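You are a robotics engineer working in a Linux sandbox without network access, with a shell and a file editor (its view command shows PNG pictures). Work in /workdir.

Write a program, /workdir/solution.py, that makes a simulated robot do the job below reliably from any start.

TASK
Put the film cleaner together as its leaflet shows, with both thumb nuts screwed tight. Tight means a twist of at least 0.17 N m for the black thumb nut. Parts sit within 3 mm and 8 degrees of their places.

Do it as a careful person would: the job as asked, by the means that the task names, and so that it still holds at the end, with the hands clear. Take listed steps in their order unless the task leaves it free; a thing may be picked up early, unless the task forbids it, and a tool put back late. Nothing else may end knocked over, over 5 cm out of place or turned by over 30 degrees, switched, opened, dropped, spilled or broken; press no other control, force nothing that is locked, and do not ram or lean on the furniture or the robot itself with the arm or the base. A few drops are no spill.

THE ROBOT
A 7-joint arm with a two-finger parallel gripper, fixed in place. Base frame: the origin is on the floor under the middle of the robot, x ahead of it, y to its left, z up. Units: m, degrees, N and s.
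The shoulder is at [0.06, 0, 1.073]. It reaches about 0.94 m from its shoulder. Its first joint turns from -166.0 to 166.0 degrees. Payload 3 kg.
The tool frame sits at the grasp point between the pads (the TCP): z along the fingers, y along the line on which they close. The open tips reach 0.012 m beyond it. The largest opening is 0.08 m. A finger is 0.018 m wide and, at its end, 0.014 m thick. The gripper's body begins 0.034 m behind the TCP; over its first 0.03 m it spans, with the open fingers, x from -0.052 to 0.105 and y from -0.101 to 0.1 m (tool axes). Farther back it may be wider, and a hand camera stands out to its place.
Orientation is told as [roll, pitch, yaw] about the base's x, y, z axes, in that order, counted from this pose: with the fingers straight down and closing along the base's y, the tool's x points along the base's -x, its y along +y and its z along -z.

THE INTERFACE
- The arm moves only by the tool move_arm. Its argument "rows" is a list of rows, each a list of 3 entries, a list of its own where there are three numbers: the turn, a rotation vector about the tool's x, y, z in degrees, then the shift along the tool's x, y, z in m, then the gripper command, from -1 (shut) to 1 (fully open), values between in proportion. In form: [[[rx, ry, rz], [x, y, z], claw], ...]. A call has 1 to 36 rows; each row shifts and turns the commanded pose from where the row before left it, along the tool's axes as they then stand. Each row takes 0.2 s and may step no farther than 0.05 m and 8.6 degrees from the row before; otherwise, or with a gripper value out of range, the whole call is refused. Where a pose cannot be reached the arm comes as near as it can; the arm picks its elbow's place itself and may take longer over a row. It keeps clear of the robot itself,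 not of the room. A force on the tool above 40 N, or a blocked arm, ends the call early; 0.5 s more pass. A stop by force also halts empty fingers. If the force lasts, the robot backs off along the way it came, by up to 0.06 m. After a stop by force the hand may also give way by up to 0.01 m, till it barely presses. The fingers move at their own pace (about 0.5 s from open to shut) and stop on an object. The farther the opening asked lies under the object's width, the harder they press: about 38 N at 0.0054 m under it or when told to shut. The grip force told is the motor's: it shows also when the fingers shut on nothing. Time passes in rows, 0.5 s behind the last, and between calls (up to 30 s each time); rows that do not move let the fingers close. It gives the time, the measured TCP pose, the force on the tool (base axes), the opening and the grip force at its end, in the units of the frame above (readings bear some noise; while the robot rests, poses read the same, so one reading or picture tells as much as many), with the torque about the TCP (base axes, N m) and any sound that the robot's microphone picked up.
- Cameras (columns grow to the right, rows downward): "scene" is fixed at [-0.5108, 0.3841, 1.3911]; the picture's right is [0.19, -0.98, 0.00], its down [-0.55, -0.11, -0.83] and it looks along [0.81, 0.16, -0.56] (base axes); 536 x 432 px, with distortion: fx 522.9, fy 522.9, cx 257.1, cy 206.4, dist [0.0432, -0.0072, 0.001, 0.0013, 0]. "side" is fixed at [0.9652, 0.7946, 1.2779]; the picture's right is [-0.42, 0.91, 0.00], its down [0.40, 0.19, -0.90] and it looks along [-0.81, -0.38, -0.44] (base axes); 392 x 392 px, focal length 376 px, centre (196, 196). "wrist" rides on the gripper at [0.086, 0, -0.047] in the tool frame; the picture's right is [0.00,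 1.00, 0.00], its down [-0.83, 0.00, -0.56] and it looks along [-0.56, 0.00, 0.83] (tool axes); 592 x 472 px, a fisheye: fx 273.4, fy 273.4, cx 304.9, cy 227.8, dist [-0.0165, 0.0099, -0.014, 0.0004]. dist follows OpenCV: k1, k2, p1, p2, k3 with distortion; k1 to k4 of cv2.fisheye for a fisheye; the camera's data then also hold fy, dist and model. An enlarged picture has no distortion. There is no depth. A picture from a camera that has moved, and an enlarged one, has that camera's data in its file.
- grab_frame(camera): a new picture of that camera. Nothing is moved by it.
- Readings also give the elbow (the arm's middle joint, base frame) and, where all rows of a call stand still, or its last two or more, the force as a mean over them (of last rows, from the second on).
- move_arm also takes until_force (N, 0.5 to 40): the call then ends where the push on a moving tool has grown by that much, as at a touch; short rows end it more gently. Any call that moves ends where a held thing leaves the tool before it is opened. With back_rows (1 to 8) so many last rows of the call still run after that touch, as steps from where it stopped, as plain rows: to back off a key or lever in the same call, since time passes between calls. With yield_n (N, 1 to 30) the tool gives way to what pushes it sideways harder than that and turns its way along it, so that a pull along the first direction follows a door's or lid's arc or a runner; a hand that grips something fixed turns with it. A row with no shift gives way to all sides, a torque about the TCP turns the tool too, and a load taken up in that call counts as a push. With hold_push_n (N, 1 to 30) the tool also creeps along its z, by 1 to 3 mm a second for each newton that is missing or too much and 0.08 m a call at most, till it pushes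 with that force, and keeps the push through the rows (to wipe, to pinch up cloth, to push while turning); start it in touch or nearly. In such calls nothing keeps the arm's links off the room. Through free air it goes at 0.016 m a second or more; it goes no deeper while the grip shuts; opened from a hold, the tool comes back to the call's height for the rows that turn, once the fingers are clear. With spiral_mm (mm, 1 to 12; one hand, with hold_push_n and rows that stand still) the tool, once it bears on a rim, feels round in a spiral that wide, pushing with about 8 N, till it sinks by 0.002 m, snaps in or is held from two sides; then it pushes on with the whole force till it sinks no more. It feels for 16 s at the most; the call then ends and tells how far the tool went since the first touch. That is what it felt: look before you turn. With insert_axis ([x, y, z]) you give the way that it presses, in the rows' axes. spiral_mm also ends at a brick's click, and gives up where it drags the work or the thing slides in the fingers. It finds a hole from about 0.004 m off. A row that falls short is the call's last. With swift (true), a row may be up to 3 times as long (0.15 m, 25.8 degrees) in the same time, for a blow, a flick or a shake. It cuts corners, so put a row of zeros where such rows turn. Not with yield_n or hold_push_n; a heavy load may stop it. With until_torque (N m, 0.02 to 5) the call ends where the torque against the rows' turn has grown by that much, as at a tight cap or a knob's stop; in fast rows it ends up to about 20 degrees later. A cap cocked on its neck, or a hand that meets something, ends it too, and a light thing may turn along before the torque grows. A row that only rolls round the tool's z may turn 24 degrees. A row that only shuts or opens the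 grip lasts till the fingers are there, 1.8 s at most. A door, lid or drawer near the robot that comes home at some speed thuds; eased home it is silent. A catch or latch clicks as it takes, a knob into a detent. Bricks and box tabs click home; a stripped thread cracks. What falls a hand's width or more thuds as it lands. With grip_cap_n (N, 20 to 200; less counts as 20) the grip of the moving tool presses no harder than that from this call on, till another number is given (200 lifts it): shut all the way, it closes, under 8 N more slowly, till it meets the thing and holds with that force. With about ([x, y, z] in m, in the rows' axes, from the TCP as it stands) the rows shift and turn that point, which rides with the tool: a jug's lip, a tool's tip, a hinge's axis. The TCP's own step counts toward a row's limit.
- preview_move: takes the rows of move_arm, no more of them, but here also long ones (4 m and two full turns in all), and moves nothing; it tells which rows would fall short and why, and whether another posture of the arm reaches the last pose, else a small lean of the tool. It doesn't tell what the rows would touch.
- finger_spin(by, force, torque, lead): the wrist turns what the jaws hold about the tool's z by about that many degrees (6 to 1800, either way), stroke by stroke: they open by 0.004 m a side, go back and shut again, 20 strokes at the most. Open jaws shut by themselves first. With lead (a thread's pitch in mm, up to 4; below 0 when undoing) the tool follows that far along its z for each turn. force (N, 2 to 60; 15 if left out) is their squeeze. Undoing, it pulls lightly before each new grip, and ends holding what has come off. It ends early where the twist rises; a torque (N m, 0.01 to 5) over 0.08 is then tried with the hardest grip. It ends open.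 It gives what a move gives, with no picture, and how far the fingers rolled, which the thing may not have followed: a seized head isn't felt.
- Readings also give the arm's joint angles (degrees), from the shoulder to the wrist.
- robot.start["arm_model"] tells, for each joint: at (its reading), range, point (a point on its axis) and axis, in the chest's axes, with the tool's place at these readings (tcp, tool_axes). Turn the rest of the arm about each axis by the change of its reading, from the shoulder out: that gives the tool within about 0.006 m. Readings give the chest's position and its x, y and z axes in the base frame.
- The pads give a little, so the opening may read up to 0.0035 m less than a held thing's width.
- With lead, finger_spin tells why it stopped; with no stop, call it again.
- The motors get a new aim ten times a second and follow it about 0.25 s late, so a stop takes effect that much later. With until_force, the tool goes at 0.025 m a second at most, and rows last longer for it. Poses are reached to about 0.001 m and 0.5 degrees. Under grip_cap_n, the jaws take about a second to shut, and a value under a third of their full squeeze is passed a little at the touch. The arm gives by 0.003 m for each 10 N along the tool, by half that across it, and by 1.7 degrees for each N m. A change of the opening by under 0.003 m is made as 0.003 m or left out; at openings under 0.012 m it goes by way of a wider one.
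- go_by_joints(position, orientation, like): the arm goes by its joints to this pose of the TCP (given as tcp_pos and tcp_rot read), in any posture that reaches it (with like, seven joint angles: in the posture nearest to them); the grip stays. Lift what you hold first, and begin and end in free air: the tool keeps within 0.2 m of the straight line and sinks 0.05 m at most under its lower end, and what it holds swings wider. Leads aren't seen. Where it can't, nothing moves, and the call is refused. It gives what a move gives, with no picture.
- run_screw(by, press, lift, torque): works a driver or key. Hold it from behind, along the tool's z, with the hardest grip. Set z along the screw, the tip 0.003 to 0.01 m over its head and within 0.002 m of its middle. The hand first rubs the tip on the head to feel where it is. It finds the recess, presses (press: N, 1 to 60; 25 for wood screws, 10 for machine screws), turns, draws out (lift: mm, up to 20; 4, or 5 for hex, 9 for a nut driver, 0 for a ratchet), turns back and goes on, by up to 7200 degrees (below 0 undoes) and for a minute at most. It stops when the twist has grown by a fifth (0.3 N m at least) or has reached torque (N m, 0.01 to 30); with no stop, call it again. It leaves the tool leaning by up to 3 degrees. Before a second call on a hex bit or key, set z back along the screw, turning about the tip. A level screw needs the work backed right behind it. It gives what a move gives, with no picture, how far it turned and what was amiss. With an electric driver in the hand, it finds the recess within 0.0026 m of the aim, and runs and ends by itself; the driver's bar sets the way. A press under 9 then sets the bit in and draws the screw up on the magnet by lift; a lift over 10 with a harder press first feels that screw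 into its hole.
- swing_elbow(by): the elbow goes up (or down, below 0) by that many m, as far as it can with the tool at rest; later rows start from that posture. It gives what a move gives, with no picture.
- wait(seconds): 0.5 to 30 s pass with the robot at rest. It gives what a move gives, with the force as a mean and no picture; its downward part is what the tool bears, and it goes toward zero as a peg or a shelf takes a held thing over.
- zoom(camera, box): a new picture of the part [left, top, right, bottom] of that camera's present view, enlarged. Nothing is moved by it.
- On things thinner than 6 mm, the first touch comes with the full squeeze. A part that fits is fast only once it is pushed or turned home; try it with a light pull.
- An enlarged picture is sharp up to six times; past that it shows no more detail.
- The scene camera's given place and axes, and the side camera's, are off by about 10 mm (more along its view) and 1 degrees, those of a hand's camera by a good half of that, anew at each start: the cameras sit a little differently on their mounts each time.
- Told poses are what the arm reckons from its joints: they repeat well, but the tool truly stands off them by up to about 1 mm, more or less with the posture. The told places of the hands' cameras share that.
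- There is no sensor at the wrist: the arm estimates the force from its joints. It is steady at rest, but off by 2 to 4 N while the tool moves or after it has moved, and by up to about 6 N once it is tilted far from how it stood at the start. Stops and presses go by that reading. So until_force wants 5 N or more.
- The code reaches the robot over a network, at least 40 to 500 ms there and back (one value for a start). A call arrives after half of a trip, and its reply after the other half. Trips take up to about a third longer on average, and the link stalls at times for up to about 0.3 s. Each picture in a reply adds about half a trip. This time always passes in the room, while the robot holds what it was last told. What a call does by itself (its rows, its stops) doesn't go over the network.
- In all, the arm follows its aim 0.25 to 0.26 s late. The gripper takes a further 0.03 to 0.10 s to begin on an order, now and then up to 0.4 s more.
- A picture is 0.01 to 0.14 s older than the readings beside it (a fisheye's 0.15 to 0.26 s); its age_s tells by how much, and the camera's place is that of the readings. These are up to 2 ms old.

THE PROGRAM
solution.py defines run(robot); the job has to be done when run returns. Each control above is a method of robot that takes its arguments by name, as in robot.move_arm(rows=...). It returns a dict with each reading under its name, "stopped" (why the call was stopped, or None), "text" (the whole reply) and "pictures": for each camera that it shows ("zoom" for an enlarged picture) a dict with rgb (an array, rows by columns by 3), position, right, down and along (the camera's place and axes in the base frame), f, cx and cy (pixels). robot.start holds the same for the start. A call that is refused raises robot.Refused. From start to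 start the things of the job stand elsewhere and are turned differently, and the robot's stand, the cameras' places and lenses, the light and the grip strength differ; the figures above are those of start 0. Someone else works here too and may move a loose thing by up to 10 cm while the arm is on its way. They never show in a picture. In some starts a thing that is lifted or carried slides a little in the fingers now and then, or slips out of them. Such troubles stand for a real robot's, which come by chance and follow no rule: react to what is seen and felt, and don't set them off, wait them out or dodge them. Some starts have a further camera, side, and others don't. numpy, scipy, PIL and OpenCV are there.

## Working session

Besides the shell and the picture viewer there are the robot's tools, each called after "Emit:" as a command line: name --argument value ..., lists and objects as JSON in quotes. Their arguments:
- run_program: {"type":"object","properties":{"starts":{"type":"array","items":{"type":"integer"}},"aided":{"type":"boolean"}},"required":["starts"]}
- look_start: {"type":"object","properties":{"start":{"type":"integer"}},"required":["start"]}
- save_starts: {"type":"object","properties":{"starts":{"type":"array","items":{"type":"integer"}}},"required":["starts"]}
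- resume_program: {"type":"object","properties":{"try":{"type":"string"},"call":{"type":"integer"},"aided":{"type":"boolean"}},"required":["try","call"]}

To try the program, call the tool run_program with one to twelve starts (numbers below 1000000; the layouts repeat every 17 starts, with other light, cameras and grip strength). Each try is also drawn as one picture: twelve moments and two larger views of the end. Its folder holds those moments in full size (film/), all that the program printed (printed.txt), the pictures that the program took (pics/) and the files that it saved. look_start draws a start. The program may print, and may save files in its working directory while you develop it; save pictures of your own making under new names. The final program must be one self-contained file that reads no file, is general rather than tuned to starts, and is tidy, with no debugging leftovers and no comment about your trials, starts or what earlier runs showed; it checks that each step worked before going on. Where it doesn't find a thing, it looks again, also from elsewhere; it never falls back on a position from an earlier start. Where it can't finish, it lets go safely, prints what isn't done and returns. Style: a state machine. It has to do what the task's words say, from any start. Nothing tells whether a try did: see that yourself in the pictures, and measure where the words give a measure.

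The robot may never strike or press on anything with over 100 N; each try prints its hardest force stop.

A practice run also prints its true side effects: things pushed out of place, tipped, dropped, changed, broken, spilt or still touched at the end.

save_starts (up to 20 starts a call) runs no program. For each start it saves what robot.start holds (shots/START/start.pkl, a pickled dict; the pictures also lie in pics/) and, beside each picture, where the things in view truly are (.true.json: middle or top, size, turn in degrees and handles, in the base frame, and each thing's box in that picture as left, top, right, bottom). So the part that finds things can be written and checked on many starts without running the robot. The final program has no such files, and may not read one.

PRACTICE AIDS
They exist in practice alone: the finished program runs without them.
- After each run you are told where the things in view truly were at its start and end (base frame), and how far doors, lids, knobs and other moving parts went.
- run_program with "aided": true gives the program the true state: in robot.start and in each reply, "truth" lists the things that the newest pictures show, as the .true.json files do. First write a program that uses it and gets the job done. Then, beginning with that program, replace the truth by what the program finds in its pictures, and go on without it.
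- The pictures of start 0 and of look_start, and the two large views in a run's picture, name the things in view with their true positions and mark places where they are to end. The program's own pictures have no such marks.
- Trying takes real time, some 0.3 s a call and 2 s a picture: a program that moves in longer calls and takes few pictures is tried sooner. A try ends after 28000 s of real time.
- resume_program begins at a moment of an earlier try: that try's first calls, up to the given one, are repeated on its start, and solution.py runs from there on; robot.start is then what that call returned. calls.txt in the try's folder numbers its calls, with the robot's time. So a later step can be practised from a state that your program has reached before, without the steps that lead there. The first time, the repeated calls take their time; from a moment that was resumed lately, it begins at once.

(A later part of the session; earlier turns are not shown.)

```bash
cd /workdir && sed -n 1,520p src/g_job.py
```

```text
# ---------------------------------------------------------------- the job

class State(enum.Enum):
    FREE_ARM = enum.auto()
    FIND_FRAME = enum.auto()
    CALIBRATE = enum.auto()
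    SURVEY = enum.auto()
    PLAN = enum.auto()
    EXAMINE = enum.auto()
    APPROACH = enum.auto()
    SHOVE = enum.auto()
    GRIP = enum.auto()
    SET_DOWN = enum.auto()
    SEAT = enum.auto()
    START_THREAD = enum.auto()
    SPIN_DOWN = enum.auto()
    TIGHTEN = enum.auto()
    CHECK_SEAT = enum.auto()
    RECOVER = enum.auto()
    FINAL_CHECK = enum.auto()
    GIVE_UP = enum.auto()
    END = enum.auto()


FULL_SQUEEZE = 200
NUT_GAP = 0.036
LEAST_TWIST, TWIST, MOST_TWIST = 0.20, 0.22, 0.30
MOST_SETBACKS, MOST_PLANS = 14, 40

# How far aside (along the tool's x and y) a part is offered to its seat at each attempt.
NUDGES = 0.0013 * np.array([(0, 0), (-1, 0), (1, 0), (0, 1), (0, -1), (-2, 0)])

# Where the camera goes to look over the bench, and what it faces there (x and y on the frame).
LOOKOUTS = [((-0.06, -0.12), (-0.02, 0.0)), ((0.30, -0.12), (0.28, -0.04)),
            ((0.29, 0.13), (0.30, 0.13)), ((0.0, 0.13), (0.02, 0.10))]
MORE_LOOKOUTS = [((-0.16, 0.05), (-0.05, 0.04)), ((0.12, 0.0), (0.10, 0.04)), ((0.10, -0.20), (0.06, -0.05)),
                 ((0.40, 0.05), (0.34, 0.15)), ((0.16, 0.20), (0.10, 0.10))]


class Job:
    """The state machine. Each state is the method of its name, and returns the next state."""

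    def __init__(self, robot):
        self.robot, self.arm = robot, Arm(robot)
        self.camera = Camera(robot, self.arm)
        self.frame = self.leaflet = None
        self.home = self.arm.pose
        self.seated, self.loose, self.examined = [], [], []
        self.task = None        # what is being picked up, and how
        self.held = None        # the part in the fingers, posed in the tool's frame
        self.target = None      # the nut to tighten
        self.offered = False    # whether a part may have reached its seat since the last check
        self.borne = 0.0        # the greatest twist that the present nut has borne
        self.failed = []        # poses of the tool at which something went wrong
        self.mirages = []       # parts that a closer look did not bear out
        self.setbacks = self.plans = self.fumbles = 0
        self.dice = np.random.default_rng(0)

    def run(self):
        state = State.FREE_ARM
        while state is not State.END:
            try:
                state = getattr(self, state.name.lower())()
            except (Setback, self.robot.Refused, ValueError, IndexError) as trouble:
                print(f"{state.name.lower().replace('_', ' ')}: {trouble}")
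                self.setbacks += 1
                state = State.RECOVER if self.setbacks <= MOST_SETBACKS else State.GIVE_UP

    # ------------------------------------------------------------ helpers

    @property
    def step(self):
        return STEPS[len(self.seated)]

    @property
    def enough(self):
        """The score that a close-up has to reach. It sinks with each setback, for poor light's sake."""
        return max(0.3, 0.58 - 0.04 * self.setbacks)

    def others(self, part=None):
        return [other for other in self.seated + self.loose if other is not part]

    def fixtures(self):
        fixed = [(shape, self.frame) for shape in (FRAME, FITTINGS, NEIGHBOURS)]
        return fixed + [(LEAFLET, self.frame @ BENCH_BACK if self.leaflet is None else self.leaflet)]

    def space(self, without=None):
        return Space(self.arm, self.frame, self.fixtures() + bodies(self.others(without)))

    def hidden(self, without=None):
        return hider(self.fixtures() + bodies(self.others(without)))

    def route(self, goal):
        gap = self.arm.gap if self.held else max(self.arm.gap, 0.04 * (1 + self.arm.claw))
        return self.space().route(self.arm.pose, goal, gap, self.held)

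    def travel(self, goal):
        """Goes over everything to a goal. A twisted arm is first set straight, high above the bench."""
        arm, stride = self.arm, 0.03 if self.held else 0.04
        if arm.twisted():
            high = arm.comfortable(np.r_[goal[:2, 3], self.frame[2, 3] + 0.33])
            arm.lift_elbow()
            if arm.follow(self.route(high), stride):
                arm.hoist(high[2, 3])
            if arm.pose[2, 3] > high[2, 3] - 0.12:
                with contextlib.suppress(self.robot.Refused):
                    arm.take_posture(high)
            if self.held and not self.holding():
                raise Setback("the part has left the fingers")
        arm.go(*self.route(goal), stride=stride)
        arm.lift_elbow()

    def visit(self, goal):
        """Travels to a goal that can be done without. Returns whether the arm got there."""
        with contextlib.suppress(OutOfReach):
            self.travel(goal)
            return True
        return False

    def look_from(self, eye, target):
        """Brings the camera near the eye. Returns whether there is a way to."""
        pose = self.space().lookout(eye, target, self.camera.mount)
        return pose is not None and self.visit(pose)

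    def look_around(self, points, hidden, count=2):
        """Enlarged pictures of some points from different sides."""
        target, space, options = points.mean(axis=0), self.space(), []
        turned = self.dice.uniform(0, 45) if self.setbacks else 0.0
        for azimuth in np.arange(0, 360, 45) + turned:
            eye = target + self.frame[:3, :3] @ turn(Z, azimuth)[:3, 0] * 0.2
            eye[2] = max(space.top + 0.24, target[2] + 0.16)
            pose = space.lookout(eye, target, self.camera.mount)
            if pose is not None:
                sight = Sight(pose, self.camera.mount, self.arm.gap)
                seen = 1 - hidden(sight, points).mean()
                options.append((seen - 0.2 * distance(pose, self.arm.pose), pose, unit(sight.eye - target)))
        views, sides = [], []
        while options and len(views) < count:
            best = max(options, key=lambda option: option[0] - sum(max(0.0, option[2] @ side - 0.5) for side in sides))
            options = [option for option in options if option is not best]
            if self.visit(best[1]):
                views.append(self.camera.close(points))
                sides.append(best[2])
        if not views:
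            raise Setback("there is no place to look from")
        return views

    def replace(self, part, better):
        self.loose = [better if other is part else other for other in self.loose]

    def holding(self):
        return self.arm.claw == -1 and self.arm.gap > 0.003

    def see_held(self, extra=()):
        """Measures how the part sits in the fingers. Returns the picture."""
        if not self.holding():
            raise Setback("the fingers are empty")
        kind, tool = self.held.kind, self.arm.pose
        view = self.camera.close(np.vstack([apply(tool @ self.held.pose, kind.shape.hull), *extra]))
        find = find_held(view, self.held, tool, hider([(FRAME, self.frame)] + bodies(self.others())))
        if find.score < self.enough - 0.15:
            raise Setback(f"the {kind.name} is not seen in the fingers")
        self.held = Part(kind, inverse(tool) @ find.part.pose)
        return view

    def has_slid(self, before):
        return distance(before.pose, self.held.pose) > 0.003 or angle_between(before.pose, self.held.pose) > 4

    def lower(self, goal, force):
        """Goes down till a goal or a touch. Returns how far above the goal it ended."""
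        if self.arm.pose[2, 3] - goal[2, 3] > 0.006:
            self.arm.follow([raised(goal, 0.005)], 0.005, until_force=force)
        if self.arm.pose[2, 3] - goal[2, 3] < 0.006:
            self.arm.follow([goal], 0.0015, until_force=force)
        if not self.holding():
            raise Setback("the part has left the fingers")
        return self.arm.pose[2, 3] - goal[2, 3]

    def let_go(self):
        self.held = None
        self.arm.open_to(self.task.grasp.width + RELEASE_PLAY)
        self.arm.send(self.arm.still())

    def withdraw(self):
        self.arm.go(backed(self.arm.pose, 0.02), stride=0.007)
        self.arm.go(backed(self.arm.pose, 0.03), stride=0.02)

    def off_seat(self, views, step, before):
        """The part at a step's seat, and how far (m) and how askew (degrees) it is from that seat."""
        seat = self.frame @ step.pose
        for view in views:
            anchor(view, self.frame, hider(bodies(before + [Part(step.kind, seat)])))
        find = find_seated(views, step.kind, seat, hider([(FRAME, self.frame)] + bodies(before)))
        offset = inverse(seat) @ find.part.pose
        askew = slant(offset[:3, 2]) if step.kind is NUT else angle_between(offset, np.eye(4))
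        return find, offset[:3, 3], askew

    # ------------------------------------------------------------ finding out what is where

    def free_arm(self):
        """An arm that lies behind the mast on the robot's stand goes round it, and tucks in to swing past it."""
        arm, bearing = self.arm, self.arm.bearing(self.arm.rest_pose[:3, 3])
        side = np.sign(bearing)
        front = arm.around(bearing - 50 * side, 0.45, 0.05)
        if abs(bearing) > 60 and arm.barred(front):
            for turned, radius, height in ((abs(bearing) + 5, 0.6, 0.08), (150, 0.55, 0.12), (175, 0.48, 0.2),
                                           (175, 0.05, 0.25)):
                arm.follow([arm.around(turned * side, radius, height)], 0.02)
            arm.take_posture(arm.around(bearing - 50 * side, 0.05, 0.25))
            arm.go(front)
            self.home = front
        return State.FIND_FRAME

    def find_frame(self):
        if self.setbacks:
            yaw = self.arm.split(self.home)[1] + self.dice.uniform(-45, 45)
            self.arm.follow([downward(self.home[:3, 3] + self.dice.uniform(-0.1, 0.1, 3) * [1, 1, 0], yaw)])
        views = [View(self.robot.grab_frame(camera=name)["pictures"][name]) for name in self.robot.start["pictures"]]
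        scores, places = zip(*(spot_frame(view, (0, 0), 0.9, 0.004, range(0, 180, 6)) for view in views))
        agreed = [sum(score * (distance(place, other) < 0.07) for score, other in zip(scores, places)) + own
                  for own, place in zip(scores, places)]
        frame = places[int(np.argmax(agreed))]
        if max(scores) < 0.15:
            raise Setback("the frame is not in sight")
        self.frame = frame @ turn(Z, 180 if apply(inverse(frame), self.arm.shoulder)[1] > 0 else 0)
        return State.CALIBRATE

    def calibrate(self):
        self.arm.open_to(0.08)
        wides, closes = [], []
        for eye, target in (((0.0, -0.10, 0.36), (0.0, -0.02, 0.0)), ((0.15, 0.02, 0.33), (0.12, 0.04, 0.0))):
            if not self.look_from(apply(self.frame, eye), apply(self.frame, target)):
                raise Setback("there is no place to look from")
            wides.append(self.camera.wide())
            if len(wides) == 1:
                yaws = heading(self.frame[:3, 0]) + np.arange(-12, 12.1, 1.5)
                score, self.frame = spot_frame(wides[0], self.frame[:2, 3], 0.25, 0.002, yaws)
                if score < 0.2:
                    raise Setback("the frame is not where it seemed to be")
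        for yaw in (180, 90, 0):
            self.travel(self.frame @ downward([0.0, 0.0, 0.22], yaw))
            wides.append(self.camera.wide())
            closes.append(self.camera.close(apply(self.frame, FRAME.hull)))
        self.arm.open_to(0.04)
        fingers = self.camera.close(apply(self.arm.pose, FingerEdges(0.04).points), 0.018)
        self.arm.open_to(0.08)
        frame, support = self.camera.calibrate(self.frame, wides, closes, fingers)
        if support < self.enough + 0.07 or abs(frame[2, 3] - BENCH_HEIGHT) > 0.003 + 0.002 * self.setbacks:
            self.camera.mount = self.camera.told_mount
            raise Setback("the pictures of the frame do not agree")
        self.frame = frame
        self.camera.learn_bench(wides[0], frame)
        return State.SURVEY

    def survey(self):
        self.arm.open_to(0.08)
        views = []
        for lookouts in (LOOKOUTS, MORE_LOOKOUTS):
            for eye, target in lookouts:
                eye = np.r_[eye + self.dice.uniform(-0.03, 0.03, 2) * bool(self.setbacks), 0.33]
                if self.look_from(apply(self.frame, eye), apply(self.frame, [*target, 0.0])):
                    views.append(self.camera.wide())
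            if len(views) < 2:
                raise Setback("there are too few places to look from")
            if self.leaflet is None:
                leaflet, contrast = find_leaflet(views, self.frame)
                if contrast < 0.15:
                    raise Setback("the leaflet is not in sight")
                self.leaflet = leaflet
            self.loose, self.examined = find_parts(views, self.frame, self.leaflet, self.seated, self.mirages), []
            if len(self.loose) + len(self.seated) == len(STEPS):
                break
        if not any(part.kind is self.step.kind for part in self.loose):
            raise Setback(f"no {self.step.kind.name} is in sight")
        return State.PLAN

    def in_the_way(self, part):
        """Whether a loose part blocks the present step, or would be shut in by it."""
        step = Part(self.step.kind, self.frame @ self.step.pose)
        x, y, z = apply(inverse(self.frame), part.pose[:3, 3])
        if abs(x) > 0.22 or abs(y) > 0.17:
            return False
        alone = Space(self.arm, self.frame, bodies([part]))
        if z > 0.05 or any(alone.room(step.kind.shape, raised(step.pose, up)) < 0.003 for up in (0.0, 0.015, 0.03)):
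            return True
        if step.kind in SMALL:
            return False
        spaces = (Space(self.arm, self.frame, self.fixtures() + bodies(self.seated + more)) for more in ([step], []))
        costs = (min((grasp.cost for grasp in itertools.islice(space.grasps(part), 3)), default=99) for space in spaces)
        later = next(costs)
        return later > 4 and later > next(costs) + 2.5

    def topmost(self, part):
        """The part itself or, if it is covered, the loose part that lies on it."""
        for other in self.others(part)[len(self.seated):]:
            alone = Space(self.arm, self.frame, bodies([other]))
            lifts = (alone.room(part.kind.shape, raised(part.pose, up)) for up in (0.006, 0.011, 0.018, 0.028))
            if other.pose[2, 3] > part.pose[2, 3] and any(room < -0.0025 for room in lifts):
                return self.topmost(other)
        return part

    def taking(self, part, seats=False):
        """A task that takes a part away. A block or nut first needs a closer look, a task with no grasp."""
        if part.kind in SMALL and not any(part is other for other in self.examined):
            return Task(2.0, part, None, False)
        step = self.step if seats and part.kind is self.step.kind else None
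        return self.space(part).task(part, step, self.failed, rank_of(part))

    def making_room(self, part):
        """A task that moves a part's neighbours, if only they keep the hand from it, or else shoves the part."""
        fixed = self.fixtures() + bodies(self.seated)
        bare = Space(self.arm, self.frame, fixed)
        task = bare.task(part, None, self.failed, rank_of(part))
        for other in self.others(part)[len(self.seated):] if task else ():
            if not Space(self.arm, self.frame, fixed + bodies([other])).grasp(part, task.grasp.hold, task.grasp.width):
                clearing = self.taking(self.topmost(other))
                if clearing:
                    return clearing
        return self.space(part).shove(part, bare, self.dice)

    def plan(self):
        self.plans += 1
        if self.plans > MOST_PLANS:
            return State.GIVE_UP
        wanted = [part for part in self.loose if part.kind is self.step.kind]
        for part in wanted:
            if part.kind is NUT and distance(part.pose, self.frame @ self.step.pose) < 0.009:
                self.target = part
                return State.SPIN_DOWN
        blockers = [part for part in self.loose if self.in_the_way(part)]
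        for choices, seats in ((blockers, len(blockers) == 1), (wanted, True)):
            parts = [self.topmost(part) for part in choices]
            tasks = [self.taking(part, seats and (choices is wanted or part is blockers[0])) for part in parts]
            if not any(tasks):
                tasks = [self.making_room(part) for part in parts]
            if any(tasks):
                self.task = min(filter(None, tasks), key=lambda task: task.cost)
                return State.APPROACH if self.task.grasp else State.EXAMINE
        raise Setback(f"there is no way to take the {self.step.kind.name}")

    def examine(self):
        part, hidden = self.task.part, self.hidden(self.task.part)
        views = self.look_around(apply(part.pose, part.kind.core), hidden)
        find = find_lie(views, part, hidden, self.space(part).floating)
        if find.score < self.enough:
            self.mirages.append(part)
            raise Setback(f"the {part.kind.name} is not where it was")
        self.replace(part, find.part)
        self.examined.append(find.part)
        return State.PLAN

    # ------------------------------------------------------------ moving a part

    def approach(self):
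        part, grasp = self.task.part, self.task.grasp
        self.failed.append(part.pose @ grasp.hold)
        self.arm.open_to(grasp.gap)
        self.travel(backed(part.pose @ grasp.hold, FIRST_LOOK))
        hidden, views, found = self.hidden(part), [], part
        for back in (FIRST_LOOK, LAST_LOOK):
            self.arm.go(backed(found.pose @ grasp.hold, back), stride=0.02)
            views.append(self.camera.close(apply(found.pose, part.kind.shape.hull)))
            found = find_near(views, part, hidden).part
            if match(views[-1:], found, hidden, (0.001,), (0.0003,) * 3 + (0.3,) * 3).score < self.enough:
                raise Setback(f"the {part.kind.name} is not where it was")
        self.replace(part, found)
        self.task = self.task._replace(part=found)
        return State.GRIP if self.task.shove is None else State.SHOVE

    def shove(self):
        """Pushes a part that cannot be taken where it lies to a place with more room."""
        tool = self.task.part.pose @ self.task.grasp.hold
        tool = raised(tool, max(0.0, 0.0015 - self.space().height(planned_hand(self.task.grasp.gap), tool)))
        if self.arm.follow([tool], 0.005, until_force=8) and distance(self.arm.pose, tool) > 0.002:
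            raise Setback(f"the hand met something on its way to the {self.task.part.kind.name}")
        self.arm.follow([shift(*self.task.shove) @ tool], 0.005, until_force=12)
        self.arm.go(shift(*-0.004 * unit(self.task.shove)) @ self.arm.pose, stride=0.004)
        self.withdraw()
        return State.SURVEY

    def grip(self):
        part, grasp = self.task.part, self.task.grasp
        tool = part.pose @ grasp.hold
        tool = raised(tool, max(0.0, 0.001 - self.space().height(planned_hand(grasp.gap), tool)))
        self.failed[-1], near_enough = tool, 0.003 if self.setbacks else 0.002
        if self.arm.follow([tool], 0.005, until_force=9) and distance(self.arm.pose, tool) > near_enough:
            raise Setback(f"the hand met something on its way to the {part.kind.name}")
        self.arm.shut(FULL_SQUEEZE)
        if part.kind in SMALL and not fits(grasp.width, self.arm.gap):
            grasp = squared(part.kind, grasp, self.arm.gap)
            self.task = self.task._replace(grasp=grasp)
        if not fits(grasp.width, self.arm.gap):
            raise Setback(f"the fingers did not close on the {part.kind.name}")
        self.loose = self.others(part)[len(self.seated):]
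        self.held, self.fumbles = Part(part.kind, inverse(grasp.hold)), 0
        try:
            self.see_held()
        except Setback:
            self.held = None
            raise
        self.arm.go(raised(self.arm.pose, 0.025), stride=0.005, until_force=15)
        self.failed.pop()
        return State.SEAT if self.task.seats else State.SET_DOWN

    def set_down(self):
        kind, width = self.held.kind, self.task.grasp.width
        step = self.step if kind is self.step.kind else None
        for _ in range(3):
            before, placing = self.held, self.space().staging(kind, inverse(self.held.pose), width, step, self.failed)
            if placing is None:
                raise Setback(f"there is no place to lay the {kind.name}")
            if not self.visit(raised(placing.pose, placing.entry) @ inverse(self.held.pose)):
                self.failed.append(placing.pose @ inverse(self.held.pose))
                raise Setback(f"the place to lay the {kind.name} is out of reach")
            with contextlib.suppress(Setback):
                self.see_held()
            if not self.has_slid(before):
                break
        tool = placing.pose @ inverse(self.held.pose)
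        tool = raised(tool, max(-0.0005, -self.space().height(planned_hand(width), tool)))
        self.arm.go(raised(tool, placing.entry), stride=0.01)
        self.lower(tool, 6)
        self.let_go()
        self.loose.append(Part(kind, placing.pose))
        self.withdraw()
        return State.SURVEY

    def seat(self):
        step, width, near = self.step, self.task.grasp.width, None
        seat, nudges = apply(self.frame @ step.pose, step.kind.shape.hull), iter(NUDGES)
        for attempt in range(len(NUDGES)):
            placing = self.space().seating(step, inverse(self.held.pose), width, near)
            if placing is None:
                return State.SET_DOWN
            near = raised(placing.pose, placing.entry) @ inverse(self.held.pose)
            if attempt == 0:
                self.travel(raised(near, 0.008))
            else:
                self.arm.go(raised(near, 0.004), stride=0.01)
            before = self.held
            view = self.see_held([seat])
            if self.has_slid(before):
                continue
            load = Part(step.kind, self.arm.pose @ self.held.pose)
            frame, _, _ = align([view], FRAME, self.frame, hider(bodies(self.others() + [load])),
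                                (0.002, 0.0015, 0.001, 0.0007), (0.0006, 0.0006, 0.0003, 0.02, 0.02, 0.05))
            tool = frame @ inverse(self.frame) @ placing.pose @ inverse(self.held.pose)
            tool = shift(*tool[:2, :2] @ next(nudges)) @ tool
            self.offered = True
            self.arm.go(raised(tool, placing.entry), stride=0.005)
            if step.kind is NUT:
                self.lower(raised(tool, 0.005), 5)
                return State.START_THREAD
            if self.lower(raised(tool, -0.0003), 12) < 0.0035:
                self.let_go()
                self.withdraw()
                return State.CHECK_SEAT
            self.arm.go(raised(tool, placing.entry), stride=0.006)
        raise Setback(f"the {step.kind.name} does not go in")

    def start_thread(self):
        """Presses the nut onto its stud, feeling round for it if need be, and gives it a first turn."""
        arm, seat = self.arm, self.frame @ self.step.pose
        if (arm.pose @ self.held.pose)[2, 3] - seat[2, 3] > 0.0075:
            arm.send(arm.still(6), hold_push_n=6, spiral_mm=2)
        offset = apply(inverse(seat), (arm.pose @ self.held.pose)[:3, 3])
        if offset[2] > 0.0085 or np.hypot(*offset[:2]) > 0.004:
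            raise Setback("the nut did not find its stud")
        if self.holding():
            arm.send(arm.still(3), hold_push_n=5)
            arm.roll(7.5, 18, hold_push_n=5, until_torque=MOST_TWIST, about=[*self.held.pose[:2, 3].tolist(), 0.0])
        if not self.holding():
            raise Setback("the nut has left the fingers")
        self.target = Part(NUT, arm.pose @ self.held.pose)
        self.let_go()
        return State.SPIN_DOWN

    def spin_down(self):
        """Spins the nut down its stud till the twist stops the wrist."""
        arm, seat = self.arm, self.frame @ self.step.pose
        tool = downward([*self.target.pose[:2, 3], seat[2, 3] + 0.009], arm.easy_yaw(seat[:3, 3]))
        arm.open_to(NUT_GAP)
        if distance(arm.pose, tool) > 0.012:
            self.travel(raised(tool, 0.025))
            arm.go(raised(tool, 0.004), stride=0.004, until_force=8)
        arm.go(raised(tool, 0.004), stride=0.004)
        for _ in range(int((self.target.pose[2, 3] - seat[2, 3]) / THREAD_PITCH) + 3):
            arm.go(raised(arm.pose, tool[2, 3] - arm.pose[2, 3]), stride=0.004)
            stopped = arm.spin(360, TWIST)
            if stopped and "twist" in stopped:
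                break
            if stopped:
                arm.open_to(NUT_GAP)
        return State.TIGHTEN

    def tighten(self):
        """Turns the nut on by small steps with the full squeeze, and measures the twist that it bears."""
        arm = self.arm
        arm.open_to(NUT_GAP)
        arm.roll(-7.5, 14)
        idle = np.mean([arm.roll(1.5) for _ in range(4)])
        push = arm.force
        arm.shut(FULL_SQUEEZE)
        twists, self.borne = [], 0.0
        while len(twists) < 30 and self.borne < MOST_TWIST and np.linalg.norm(arm.force - push) < 15:
            twists.append(arm.roll(2.5) - idle)
            self.borne = max(self.borne, sum(twists[-4:]) / 4)
        arm.open_to(NUT_GAP)
        self.withdraw()
        return State.CHECK_SEAT

    def check_seat(self):
        step = self.step
        self.arm.open_to(0.08)
        seat = Part(step.kind, self.frame @ step.pose)
        views = self.look_around(apply(seat.pose, step.kind.core), self.hidden())
        find, offset, askew = self.off_seat(views, step, self.seated)
        self.offered = False
```

```bash
cd /workdir && sed -n 520,580p src/g_job.py; cat src/d1_find.py
```

```text
        self.offered = False
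        if find.score > self.enough - 0.05 and askew < 7.5 and np.hypot(*offset[:2]) < 0.0026:
            if -0.003 < offset[2] < 0.002 and (step.kind is not NUT or self.borne > LEAST_TWIST):
                self.seated.append(seat)
                self.setbacks, self.plans, self.failed, self.borne = 0, 0, [], 0.0
                return State.SURVEY if len(self.seated) < len(STEPS) else State.FINAL_CHECK
            if step.kind is NUT and offset[2] < 0.008:
                self.target, self.setbacks, self.offered = find.part, self.setbacks + 1, True
                return State.SPIN_DOWN if self.setbacks <= MOST_SETBACKS else State.GIVE_UP
        print(f"check seat: the {step.kind.name} is not in its place")
        return State.SURVEY

    # ------------------------------------------------------------ setbacks and the end

    def recover(self):
        """Frees the hand, and finds the state to go on from."""
        if self.camera.bench is None:
            return State.FREE_ARM
        if self.held and self.holding():
            self.fumbles += 1
            self.arm.follow([raised(self.arm.pose, 0.015)], 0.005, until_force=15)
            if self.fumbles < 5:
                return State.SEAT if self.task.seats and self.fumbles < 2 else State.SET_DOWN
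            self.arm.follow([raised(self.arm.pose, self.frame[2, 3] - self.arm.pose[2, 3])], 0.005, until_force=6)
        self.held = None
        if self.arm.claw == -1 and self.arm.gap > 0.003:
            self.arm.open_to(self.arm.gap + RELEASE_PLAY)
        self.arm.follow([backed(self.arm.pose, 0.05)], 0.01)
        self.travel(self.space().climb(self.arm.pose, self.frame[2, 3] + 0.22)[-1])
        return State.CHECK_SEAT if self.offered else State.SURVEY

    def final_check(self):
        """Looks at the whole once more, which also takes the hand clear of it."""
        views = self.look_around(apply(self.frame, FRAME.hull), hider([]), 3)
        missing = [part.kind.name for part in self.seated if filled(views, part, self.hidden(part)) < 0.3]
        print("Not seen in its place at the last look: " + ", ".join(missing) if missing
              else "The film cleaner is put together, and both thumb nuts are tight.")
        return State.END

    def give_up(self):
        with contextlib.suppress(Setback, self.robot.Refused):
            if self.held and self.holding():
                self.arm.follow([raised(self.arm.pose, self.frame[2, 3] - self.arm.pose[2, 3])], 0.005, until_force=6)
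            self.arm.open_to(min(0.08, self.arm.gap + RELEASE_PLAY))
            self.arm.follow([backed(self.arm.pose, 0.05), raised(backed(self.arm.pose, 0.05), 0.08)], 0.01)
        print("Not done: " + ", ".join(step.kind.name for step in STEPS[len(self.seated):]))
        return State.END


def run(robot):
    Job(robot).run()


# ---------------------------------------------------------------- finding things

# A part as the pictures show it, and how well they bear it out (0 to 1).
Find = namedtuple("Find", "part score")
SURE = 0.45

# Where loose parts are sought, in the frame's axes: low over the bench, and all over the frame.
VOXELS = np.vstack([grid((-0.20, 0.46), (-0.25, 0.38), 0.004, np.arange(0.006, 0.04, 0.005)),
                    grid(both(0.13), both(0.09), 0.004, np.arange(0.041, 0.17, 0.005))])


def bodies(parts):
    return [(part.kind.shape, part.pose) for part in parts]


def spot_frame(view, middle, half, step, yaws):
    """The best place for the frame's base plate, by its colour, and how well it stands out."""
    ticks = np.arange(-half, half, step)
    xs, ys = np.meshgrid(middle[0] + ticks, middle[1] + ticks)
    pixels = view.project(np.stack([xs, ys, np.full_like(xs, BENCH_HEIGHT + BASE_TOP)], -1))
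    slate = view.sample(view.member("slate"), pixels) * view.covers(pixels)
    ticks = np.arange(-round(0.144 / step), round(0.144 / step) + 1) * step
    offsets = np.stack(np.meshgrid(ticks, ticks), -1)
    options = []
    for yaw in yaws:
        outside = np.max(np.abs(offsets @ turn(Z, yaw)[:2, :2]) - FRAME.high[:2], axis=2)
        plate, border = outside < 0, (outside > 0.002) & (outside < 0.025)
        response = cv2.filter2D(slate, -1, (plate / plate.sum() - border / border.sum()).astype(np.float32))
        best = np.unravel_index(response.argmax(), response.shape)
        options.append((response[best], upright([xs[best], ys[best], BENCH_HEIGHT], yaw)))
    return max(options, key=lambda option: option[0])


def find_leaflet(views, frame):
    """Where the leaflet stands, by the white margin along its lower edge and its sides."""
    along, up = np.linspace(-0.2, 0.2, 40), np.linspace(0.01, 0.1, 10)[:, None] * unit(LEAFLET_SLOPE)
    margin = np.vstack([np.outer(along, X) + 0.005 * unit(LEAFLET_SLOPE), up + 0.205 * X, up - 0.205 * X])
    beside = np.vstack([np.outer(along, X) - 0.005 * Y, up + 0.216 * X, up - 0.216 * X])

    def contrast(pose):
        total = 0.0
        for view in views:
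            inner, outer = (view.project(apply(frame @ pose, points)) for points in (margin, beside))
            paper = view.member("paper")
            total += np.sum((view.lookup(paper, inner) - view.lookup(paper, outer)) * view.covers(inner))
        return total / len(views) / len(margin)

    pose = BENCH_BACK
    for step in (0.004, 0.001):
        pose = max((pose @ shift(y=k * step) @ turn(Z, 400 * step * j)
                    for k in range(-25, 26) for j in range(-7, 8)), key=contrast)
        pose = max((pose @ shift(x=k * step) for k in range(-45, 46)), key=contrast)
    edged, _, _ = align(views, LEAFLET, frame @ pose, hider([(FRAME, frame)]), (0.005, 0.004, 0.003, 0.002, 0.002),
                        (0.004, 0.004, 0.0001, 0.01, 0.01, 1.5))
    return edged @ shift(y=-LEAFLET_CARD), contrast(pose)


def align(views, shape, guess, hidden, reaches, spread, axes=None, colour=None, start=(0, 0, 0)):
    """Moves a shape from a guess to where the views show it, starting with a given shift.

    The spread gives the expected shifts (m) and turns (degrees) along the axes, the base's if none.
    """
    pivot = shift(*guess[:3, 3])
    if axes is not None:
        pivot[:3, :3] = axes[:3, :3]
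    local = inverse(pivot) @ guess
    sightings = [(view, shape, lambda changes, seen=inverse(view.pose) @ pivot: seen @ twist(changes) @ local)
                 for view in views]
    spread = [*spread[:3], *np.radians(spread[3:])]
    changes, support, detail = fit(sightings, spread, reaches, hidden, colour, [*start, 0, 0, 0])
    return pivot @ twist(changes) @ local, support, detail


def anchor(view, frame, hidden):
    """Corrects the pose of a close-up by the frame's edges in it."""
    seen, _, _ = align([view], FRAME, frame, hidden, (0.003, 0.002, 0.0015, 0.001, 0.001),
                       (0.0012, 0.0012, 0.0012, 0.03, 0.03, 0.1))
    view.carrier = frame @ inverse(seen) @ view.carrier


def filled(views, part, hidden):
    """How much of what should be seen of a part has its colour."""
    points = apply(part.pose, part.kind.core)
    values = []
    for view in views:
        pixels = view.project(points)
        pixels = pixels[view.covers(pixels) & ~hidden(view, points)]
        values.extend(view.lookup(view.member(part.kind.colour), pixels))
    return np.sum(values) / max(len(values), 0.2 * len(points))


def match(views, guess, hidden, reaches, spread=(0.01, 0.01, 0.01, 6, 6, 17), axes=None, start=(0, 0, 0)):
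    """Finds a part near a guess. A roll keeps the guess's turn about its own axis."""
    kind = guess.kind
    pose, support, detail = align(views, kind.shape, guess.pose, hidden, reaches, spread, axes, kind.colour, start)
    if kind in ROLLS:
        pose[:3, 1] = unit(np.cross(guess.pose[:3, 2], pose[:3, 0]))
        pose[:3, 2] = np.cross(pose[:3, 0], pose[:3, 1])
    part = Part(kind, pose)
    if views[0].lens is None:
        sheen = 0.45 if kind is NUT else 0.0
        return Find(part, (0.6 * support + 0.4 * detail) * min(1.0, sheen + filled(views, part, hidden) / 0.6))
    return Find(part, (0.8 * support + 0.2 * detail) * filled(views, part, hidden))


def best_of(finds):
    return max(finds, key=lambda find: find.score)


def long_guesses(kind, cloud):
    """Poses of a roll or the bridge along the fullest line through a cloud, and its points."""
    half, thick = kind.core[:, 0].max(), kind.shape.high[1] + 0.003
    ends = cloud[np.random.default_rng(0).integers(len(cloud), size=(150, 2))]
    middles, axes = ends.mean(axis=1), unit(ends[:, 1] - ends[:, 0])
    for _ in range(4):
        offsets = cloud - middles[:, None]
        along = np.einsum("ijk,ik->ij", offsets, axes)
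        near = (np.abs(along) < half + 0.02) & (np.sum(offsets ** 2, axis=2) - along ** 2 < thick ** 2)
        near = near[np.argmax(near.sum(axis=1) * (np.abs(axes[:, 2]) < 0.9))]
        middles = cloud[near].mean(axis=0, keepdims=True)
        axes = np.linalg.svd(cloud[near] - middles, full_matrices=False)[2][:1]
    middle, axis = middles[0], axes[0]
    low, high = np.percentile((cloud[near] - middle) @ axis, [1, 99])
    places = [(low + high) / 2] + ([low + half, high - half] if abs(high - low - 2 * half) > 0.012 else [])
    rolls = (0, 45, 90, -45) if kind is BRIDGE and middle[2] > BENCH_HEIGHT + 0.011 else (0,)
    return [upright(middle + place * axis, heading(axis)) @ turn(Y, slant(axis) - 90) @ turn(X, roll)
            for place in places for roll in rolls], near


def small_guesses(kind, cloud, views):
    """Poses of a block or nut where a cloud is most like a blob, and the points there."""
    contrast = 0.0
    for view in views:
        local, member = apply(inverse(view.pose), cloud)[:, None], view.member(kind.colour)
        inner, outer = (view.lookup(member, view.pixels(local + ring(radius, 0.0, 10))).mean(axis=1)
                        for radius in (0.005, 0.018))
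        contrast += np.maximum(inner - outer, 0) ** 2 * view.covers(view.pixels(local[:, 0]))
    middle = cloud[np.argmax(contrast)]
    near = np.linalg.norm((cloud - middle) * [1, 1, 0.5], axis=1) < 0.016
    tips = [0] * 4 if kind is BLOCK else [90] * 4 + [0]
    middle = np.maximum(middle - 0.002 * Z, [-9, -9, BENCH_HEIGHT + 0.008])
    return [upright(middle, 45 * k) @ turn(X, tip) for k, tip in enumerate(tips)], near


def settled(part, top):
    """A roll or the bridge that is all but flat on the bench, laid flat; others no lower than they can be."""
    pose, height = part.pose.copy(), part.kind.shape.high[2]
    if part.kind in SMALL:
        pose[2, 3] = max(pose[2, 3], top + 0.0075)
    elif pose[2, 3] + 0.05 * abs(pose[2, 0]) < top + height + 0.0025:
        pose = upright([*pose[:2, 3], top + height], heading(pose[:3, 0]))
    return Part(part.kind, pose)


def plausible(part, things, mirages):
    """From 1 down to 0, as a part reaches into other things or is where a look has found nothing."""
    core = apply(part.pose, part.kind.core)
    inside = np.any([shape.depth(apply(inverse(pose), core)) < 0 for shape, pose in things], axis=0)
    refuted = sum(other.kind is part.kind and distance(other.pose, part.pose) < 0.012 for other in mirages)
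    return ramp(inside.mean(), 0.4, 0.1) * 0.75 ** refuted


def find_parts(views, frame, leaflet, seated, mirages):
    """The loose parts that the views agree on."""
    voxels = apply(frame, VOXELS)
    pixels = [view.project(voxels).astype(np.float32) for view in views]
    inside = np.array([view.covers(spots) for view, spots in zip(views, pixels)])
    found = []
    for kind in KINDS:
        alike = [part for part in seated if part.kind is kind]
        wanted = kind.count - len(alike)
        if not wanted:
            continue
        things = [(FRAME, frame), (FITTINGS, frame)] + bodies(seated + [find.part for find in found])
        hidden = hider(things + [(LEAFLET, leaflet)])
        before = hider([(LEAFLET, leaflet)] + bodies(alike))
        votes = inside * [view.lookup(view.member(kind.colour), spots) for view, spots in zip(views, pixels)]
        likely = np.flatnonzero(votes.sum(axis=0) > 1.2)
        cloud, votes = voxels[likely], votes[:, likely]
        seen = inside[:, likely] & [~hidden(view, cloud) & ~before(view, 2 * cloud - view.eye) for view in views]
        cloud = cloud[np.sum(votes * seen, axis=0) > np.maximum(1.2, 0.65 * seen.sum(axis=0))]
        finds, spread = [], (0.01, 0.01, 0.0005 if kind is NUT else 0.01, 6, 6, 17)
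        for _ in range(wanted + (8 if kind is NUT else 3)):
            if len(cloud) < 8 or sum(find.score > 0.7 for find in finds) >= wanted:
                break
            guesses, near = small_guesses(kind, cloud, views) if kind in SMALL else long_guesses(kind, cloud)
            rough = best_of(match(views, Part(kind, pose), hidden, (0.008, 0.006, 0.004), spread) for pose in guesses)
            find = match(views, rough.part, hidden, (0.004, 0.003, 0.002), spread)
            find = Find(find.part, find.score * plausible(find.part, things, mirages))
            if find.score > SURE:
                near |= kind.shape.depth(apply(inverse(find.part.pose), cloud)) < 0.006
            cloud = cloud[~near]
            twins = [other for other in finds if distance(find.part.pose, other.part.pose) < 0.014]
            finds = [other for other in finds if not any(other is twin for twin in twins)] + [best_of(twins + [find])]
        finds = [find for find in finds if find.score > 0.3
                 and all(distance(find.part.pose, part.pose) > 0.012 for part in alike)]
        found += sorted(finds, key=lambda find: -find.score)[:wanted]
    return [settled(find.part, frame[2, 3]) for find in found]


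def pinpoint(views, kind, poses, hidden, slack, spread, axes=None, tries=2):
    """Finds in close-ups a part that is within some slack (along the axes) of one of the poses."""
    shifts = np.array(corners(*(np.linspace(-half, half, 2 * round(half / 0.0014) + 1) for half in slack)))
    doubt = 0.04 * np.sum((shifts / slack) ** 2, axis=1)
    turned = shifts if axes is None else shifts @ axes[:3, :3].T
    scores = np.array([scan(views, kind.shape, pose, hidden, turned) - doubt for pose in poses])
    reaches = (0.002, 0.0015, 0.001, 0.001, 0.0007)
    return [match(views, Part(kind, poses[k]), hidden, reaches, spread, axes, shifts[scores[k].argmax()])
            for k in np.argsort(-scores.max(axis=1))[:tries]]


def find_lie(views, part, hidden, floating):
    """Tries every way in which a block or nut can lie. Floating tells how far a pose is from rest."""
    kind = part.kind
    middle = np.maximum(part.pose[:3, 3], [-9, -9, BENCH_HEIGHT + 0.010])
    poses = [upright(middle, yaw) @ rest.pose for rest in kind.rests for yaw in rest.yaws]
    finds = pinpoint(views, kind, poses, hidden, (0.009, 0.009, 0.006), (0.006, 0.006, 0.004, 10, 10, 10), tries=12)
    return best_of(Find(find.part, find.score - 30 * np.clip(floating(find.part) - 0.002, 0, 0.004)) for find in finds)


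def find_held(view, held, tool, hidden):
    """A part in the fingers. It may have slid or swung between the pads, but the less so, the likelier."""
    kind, before = held.kind, tool @ held.pose
    slack, spread = (0.003, 0.0015, 0.003), (0.0006, 0.001, 0.0006, 1.5, 2, 1.5)
    firm, = pinpoint([view], kind, [before], hidden, slack, spread, tool)
    slack, spread = (0.010, 0.0015, 0.008), (0.003, 0.001, 0.003, 1.5, 2, 1.5)
    swings = [tool @ turn(Y, pitch) @ held.pose for pitch in np.arange(-30, 31, 5 if kind in SMALL else 2) if pitch]
    moved = pinpoint([view], kind, [before], hidden, slack, spread, tool)
    moved += pinpoint([view], kind, swings, hidden, slack, spread, tool, 4)
    return max([firm] + moved, key=lambda find: find.score + 0.04 * (find is firm)
               - 0.01 * angle_between(before, find.part.pose) - 10 * distance(before, find.part.pose))


def find_near(views, part, hidden):
    """A part that is about where it was seen before."""
    poses = [about(part.pose[:3, 3], yaw) @ part.pose for yaw in (0, -2, 2, -4, 4)]
    return best_of(pinpoint(views, part.kind, poses, hidden, (0.007, 0.007, 0.003), (0.004, 0.004, 0.001, 1.5, 1.5, 3)))


def find_seated(views, kind, seat, hidden):
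    """A part in or a little above its seat."""
    poses = [raised(seat, 0.003) @ turn(Z, yaw) for yaw in ((0, 10, 20) if kind is NUT else (0,))]
    return best_of(pinpoint(views, kind, poses, hidden, (0.003, 0.003, 0.006), (0.003, 0.003, 0.005, 4, 4, 4), seat))


class FingerEdges:
    """Some sharp edges of the fingers, which tie the camera's mount to the tool."""

    def __init__(self, gap):
        ends = np.vstack([(FINGER_EDGES + gap / 2 * Y) * [1, side, 1] for side in (-1, 1)])
        self.points = np.linspace(ends[:, 0], ends[:, 1], 14)[1:-1].reshape(-1, 3)
        self.tangents = np.tile(unit(ends[:, 1] - ends[:, 0]), (12, 1))

    def outline(self, _eye):
        return self.points, self.tangents, np.zeros_like(self.points), np.zeros(len(self.points), bool)


class Camera:
    """The hand's camera. Its true mount and the tint of the bench are measured on the job."""

    def __init__(self, robot, arm):
        self.robot, self.arm = robot, arm
        picture = robot.start["pictures"]["wrist"]
        self.mount = self.told_mount = inverse(arm.pose) @ told_pose(picture)
        self.lens = View(picture, self)
        self.bench = self.bench_tint = None

    def view(self, picture):
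        """A picture's told place has a bias of its own, so the tool's reading stands in for it."""
        view = View(picture, self, self.arm.gap)
        view.carrier[:3, 3] = self.arm.pose[:3, 3]
        return view

    def wide(self):
        return self.view(self.robot.grab_frame(camera="wrist")["pictures"]["wrist"])

    def close(self, points, margin=0.012):
        """An enlarged picture of where these points are, as far as they are in view."""
        local = apply(inverse(self.arm.pose @ self.mount), points)
        pixels = self.lens.pixels(local[:, None] + ring(margin, 0.0, 8)).reshape(-1, 2)
        pixels = pixels[self.lens.covers(pixels)]
        if len(pixels) < 8:
            return self.wide()
        middle = (pixels.min(axis=0) + pixels.max(axis=0)) / 2
        half = np.clip(np.ptp(pixels, axis=0).max() / 2, 40, 175)
        middle = np.clip(middle, half, self.lens.size - half)
        window = [int(edge) for edge in (*(middle - half), *(middle + half))]
        return self.view(self.robot.zoom(camera="wrist", box=window)["pictures"]["zoom"])

    def rough_mounts(self, fingers):
        """For each depth, the mount that puts the fingers where they are seen; the likeliest first."""
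        edges, aside, options = FingerEdges(fingers.gap), grid(both(0.018), both(0.018), 0.0007, [0.0]), []
        for depth in np.arange(-0.021, 0.022, 0.003):
            self.mount = self.told_mount @ shift(z=depth)
            scores = scan([fingers], edges, fingers.carrier, None, -aside @ fingers.pose[:3, :3].T)
            options.append((scores.max(), self.mount @ shift(*aside[scores.argmax()])))
        return [mount for _, mount in sorted(options, key=lambda option: -option[0])]

    def calibrate(self, frame, wides, closes, fingers):
        """Fits the mount and the frame's pose from several beginnings. Returns that pose and its support."""
        fits, yaws = [], heading(frame[:3, 0]) + np.arange(-3, 3.1, 1.0)
        for view, self.mount in zip(itertools.cycle(wides), self.rough_mounts(fingers)):
            fits.append(self.fit_mount(spot_frame(view, frame[:2, 3], 0.2, 0.002, yaws)[1], wides, closes, fingers))
            if sum(support > 0.7 for support, _, _ in fits) == 2:
                break
        support, self.mount, frame = max(fits, key=lambda fitted: fitted[0])
        return frame, support

    def fit_mount(self, frame, wides, closes, fingers):
        """Moves the mount and the frame together till all pictures agree."""
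        mixed = wides[:2] + closes
        for views, weight, sink, reaches in ((wides, 0, 0.002, (12, 12, 8, 8, 6, 4, 4, 3, 2)),
                                             (mixed, 0, 0.005, (3, 2, 2, 1, 1, 0.7)),
                                             (mixed, 8, 0.003, (2, 1.5, 1, 1, 0.7))):
            def moved(changes, frame=frame):
                return frame @ twist([*changes[6:9], 0, 0, changes[9]])

            def frame_seen(view):
                return lambda changes: inverse(view.pose @ twist(changes[:6])) @ moved(changes)

            def tool_seen(changes):
                return inverse(self.mount @ twist(changes[:6]))

            sightings = [(view, FRAME, frame_seen(view)) for view in views]
            sightings += [(fingers, FingerEdges(fingers.gap), tool_seen)] * weight
            spread = [0.003] * 3 + [0.008] * 3 + [0.01, 0.01, sink, 0.03]
            changes, support, _ = fit(sightings, spread, np.array(reaches) / 1000)
            self.mount, frame = self.mount @ twist(changes[:6]), moved(changes)
        return support, self.mount, frame

    def learn_bench(self, view, frame):
        self.bench = apply(frame, grid((-0.18, 0.40), (-0.20, 0.20), 0.005, [0.0]))
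        pixels = view.project(self.bench)
        log = np.log(view.lookup(view.rgb, pixels[view.covers(pixels)]) + 8)
        self.bench_tint = np.median(log - log.mean(axis=1, keepdims=True), axis=0)
```

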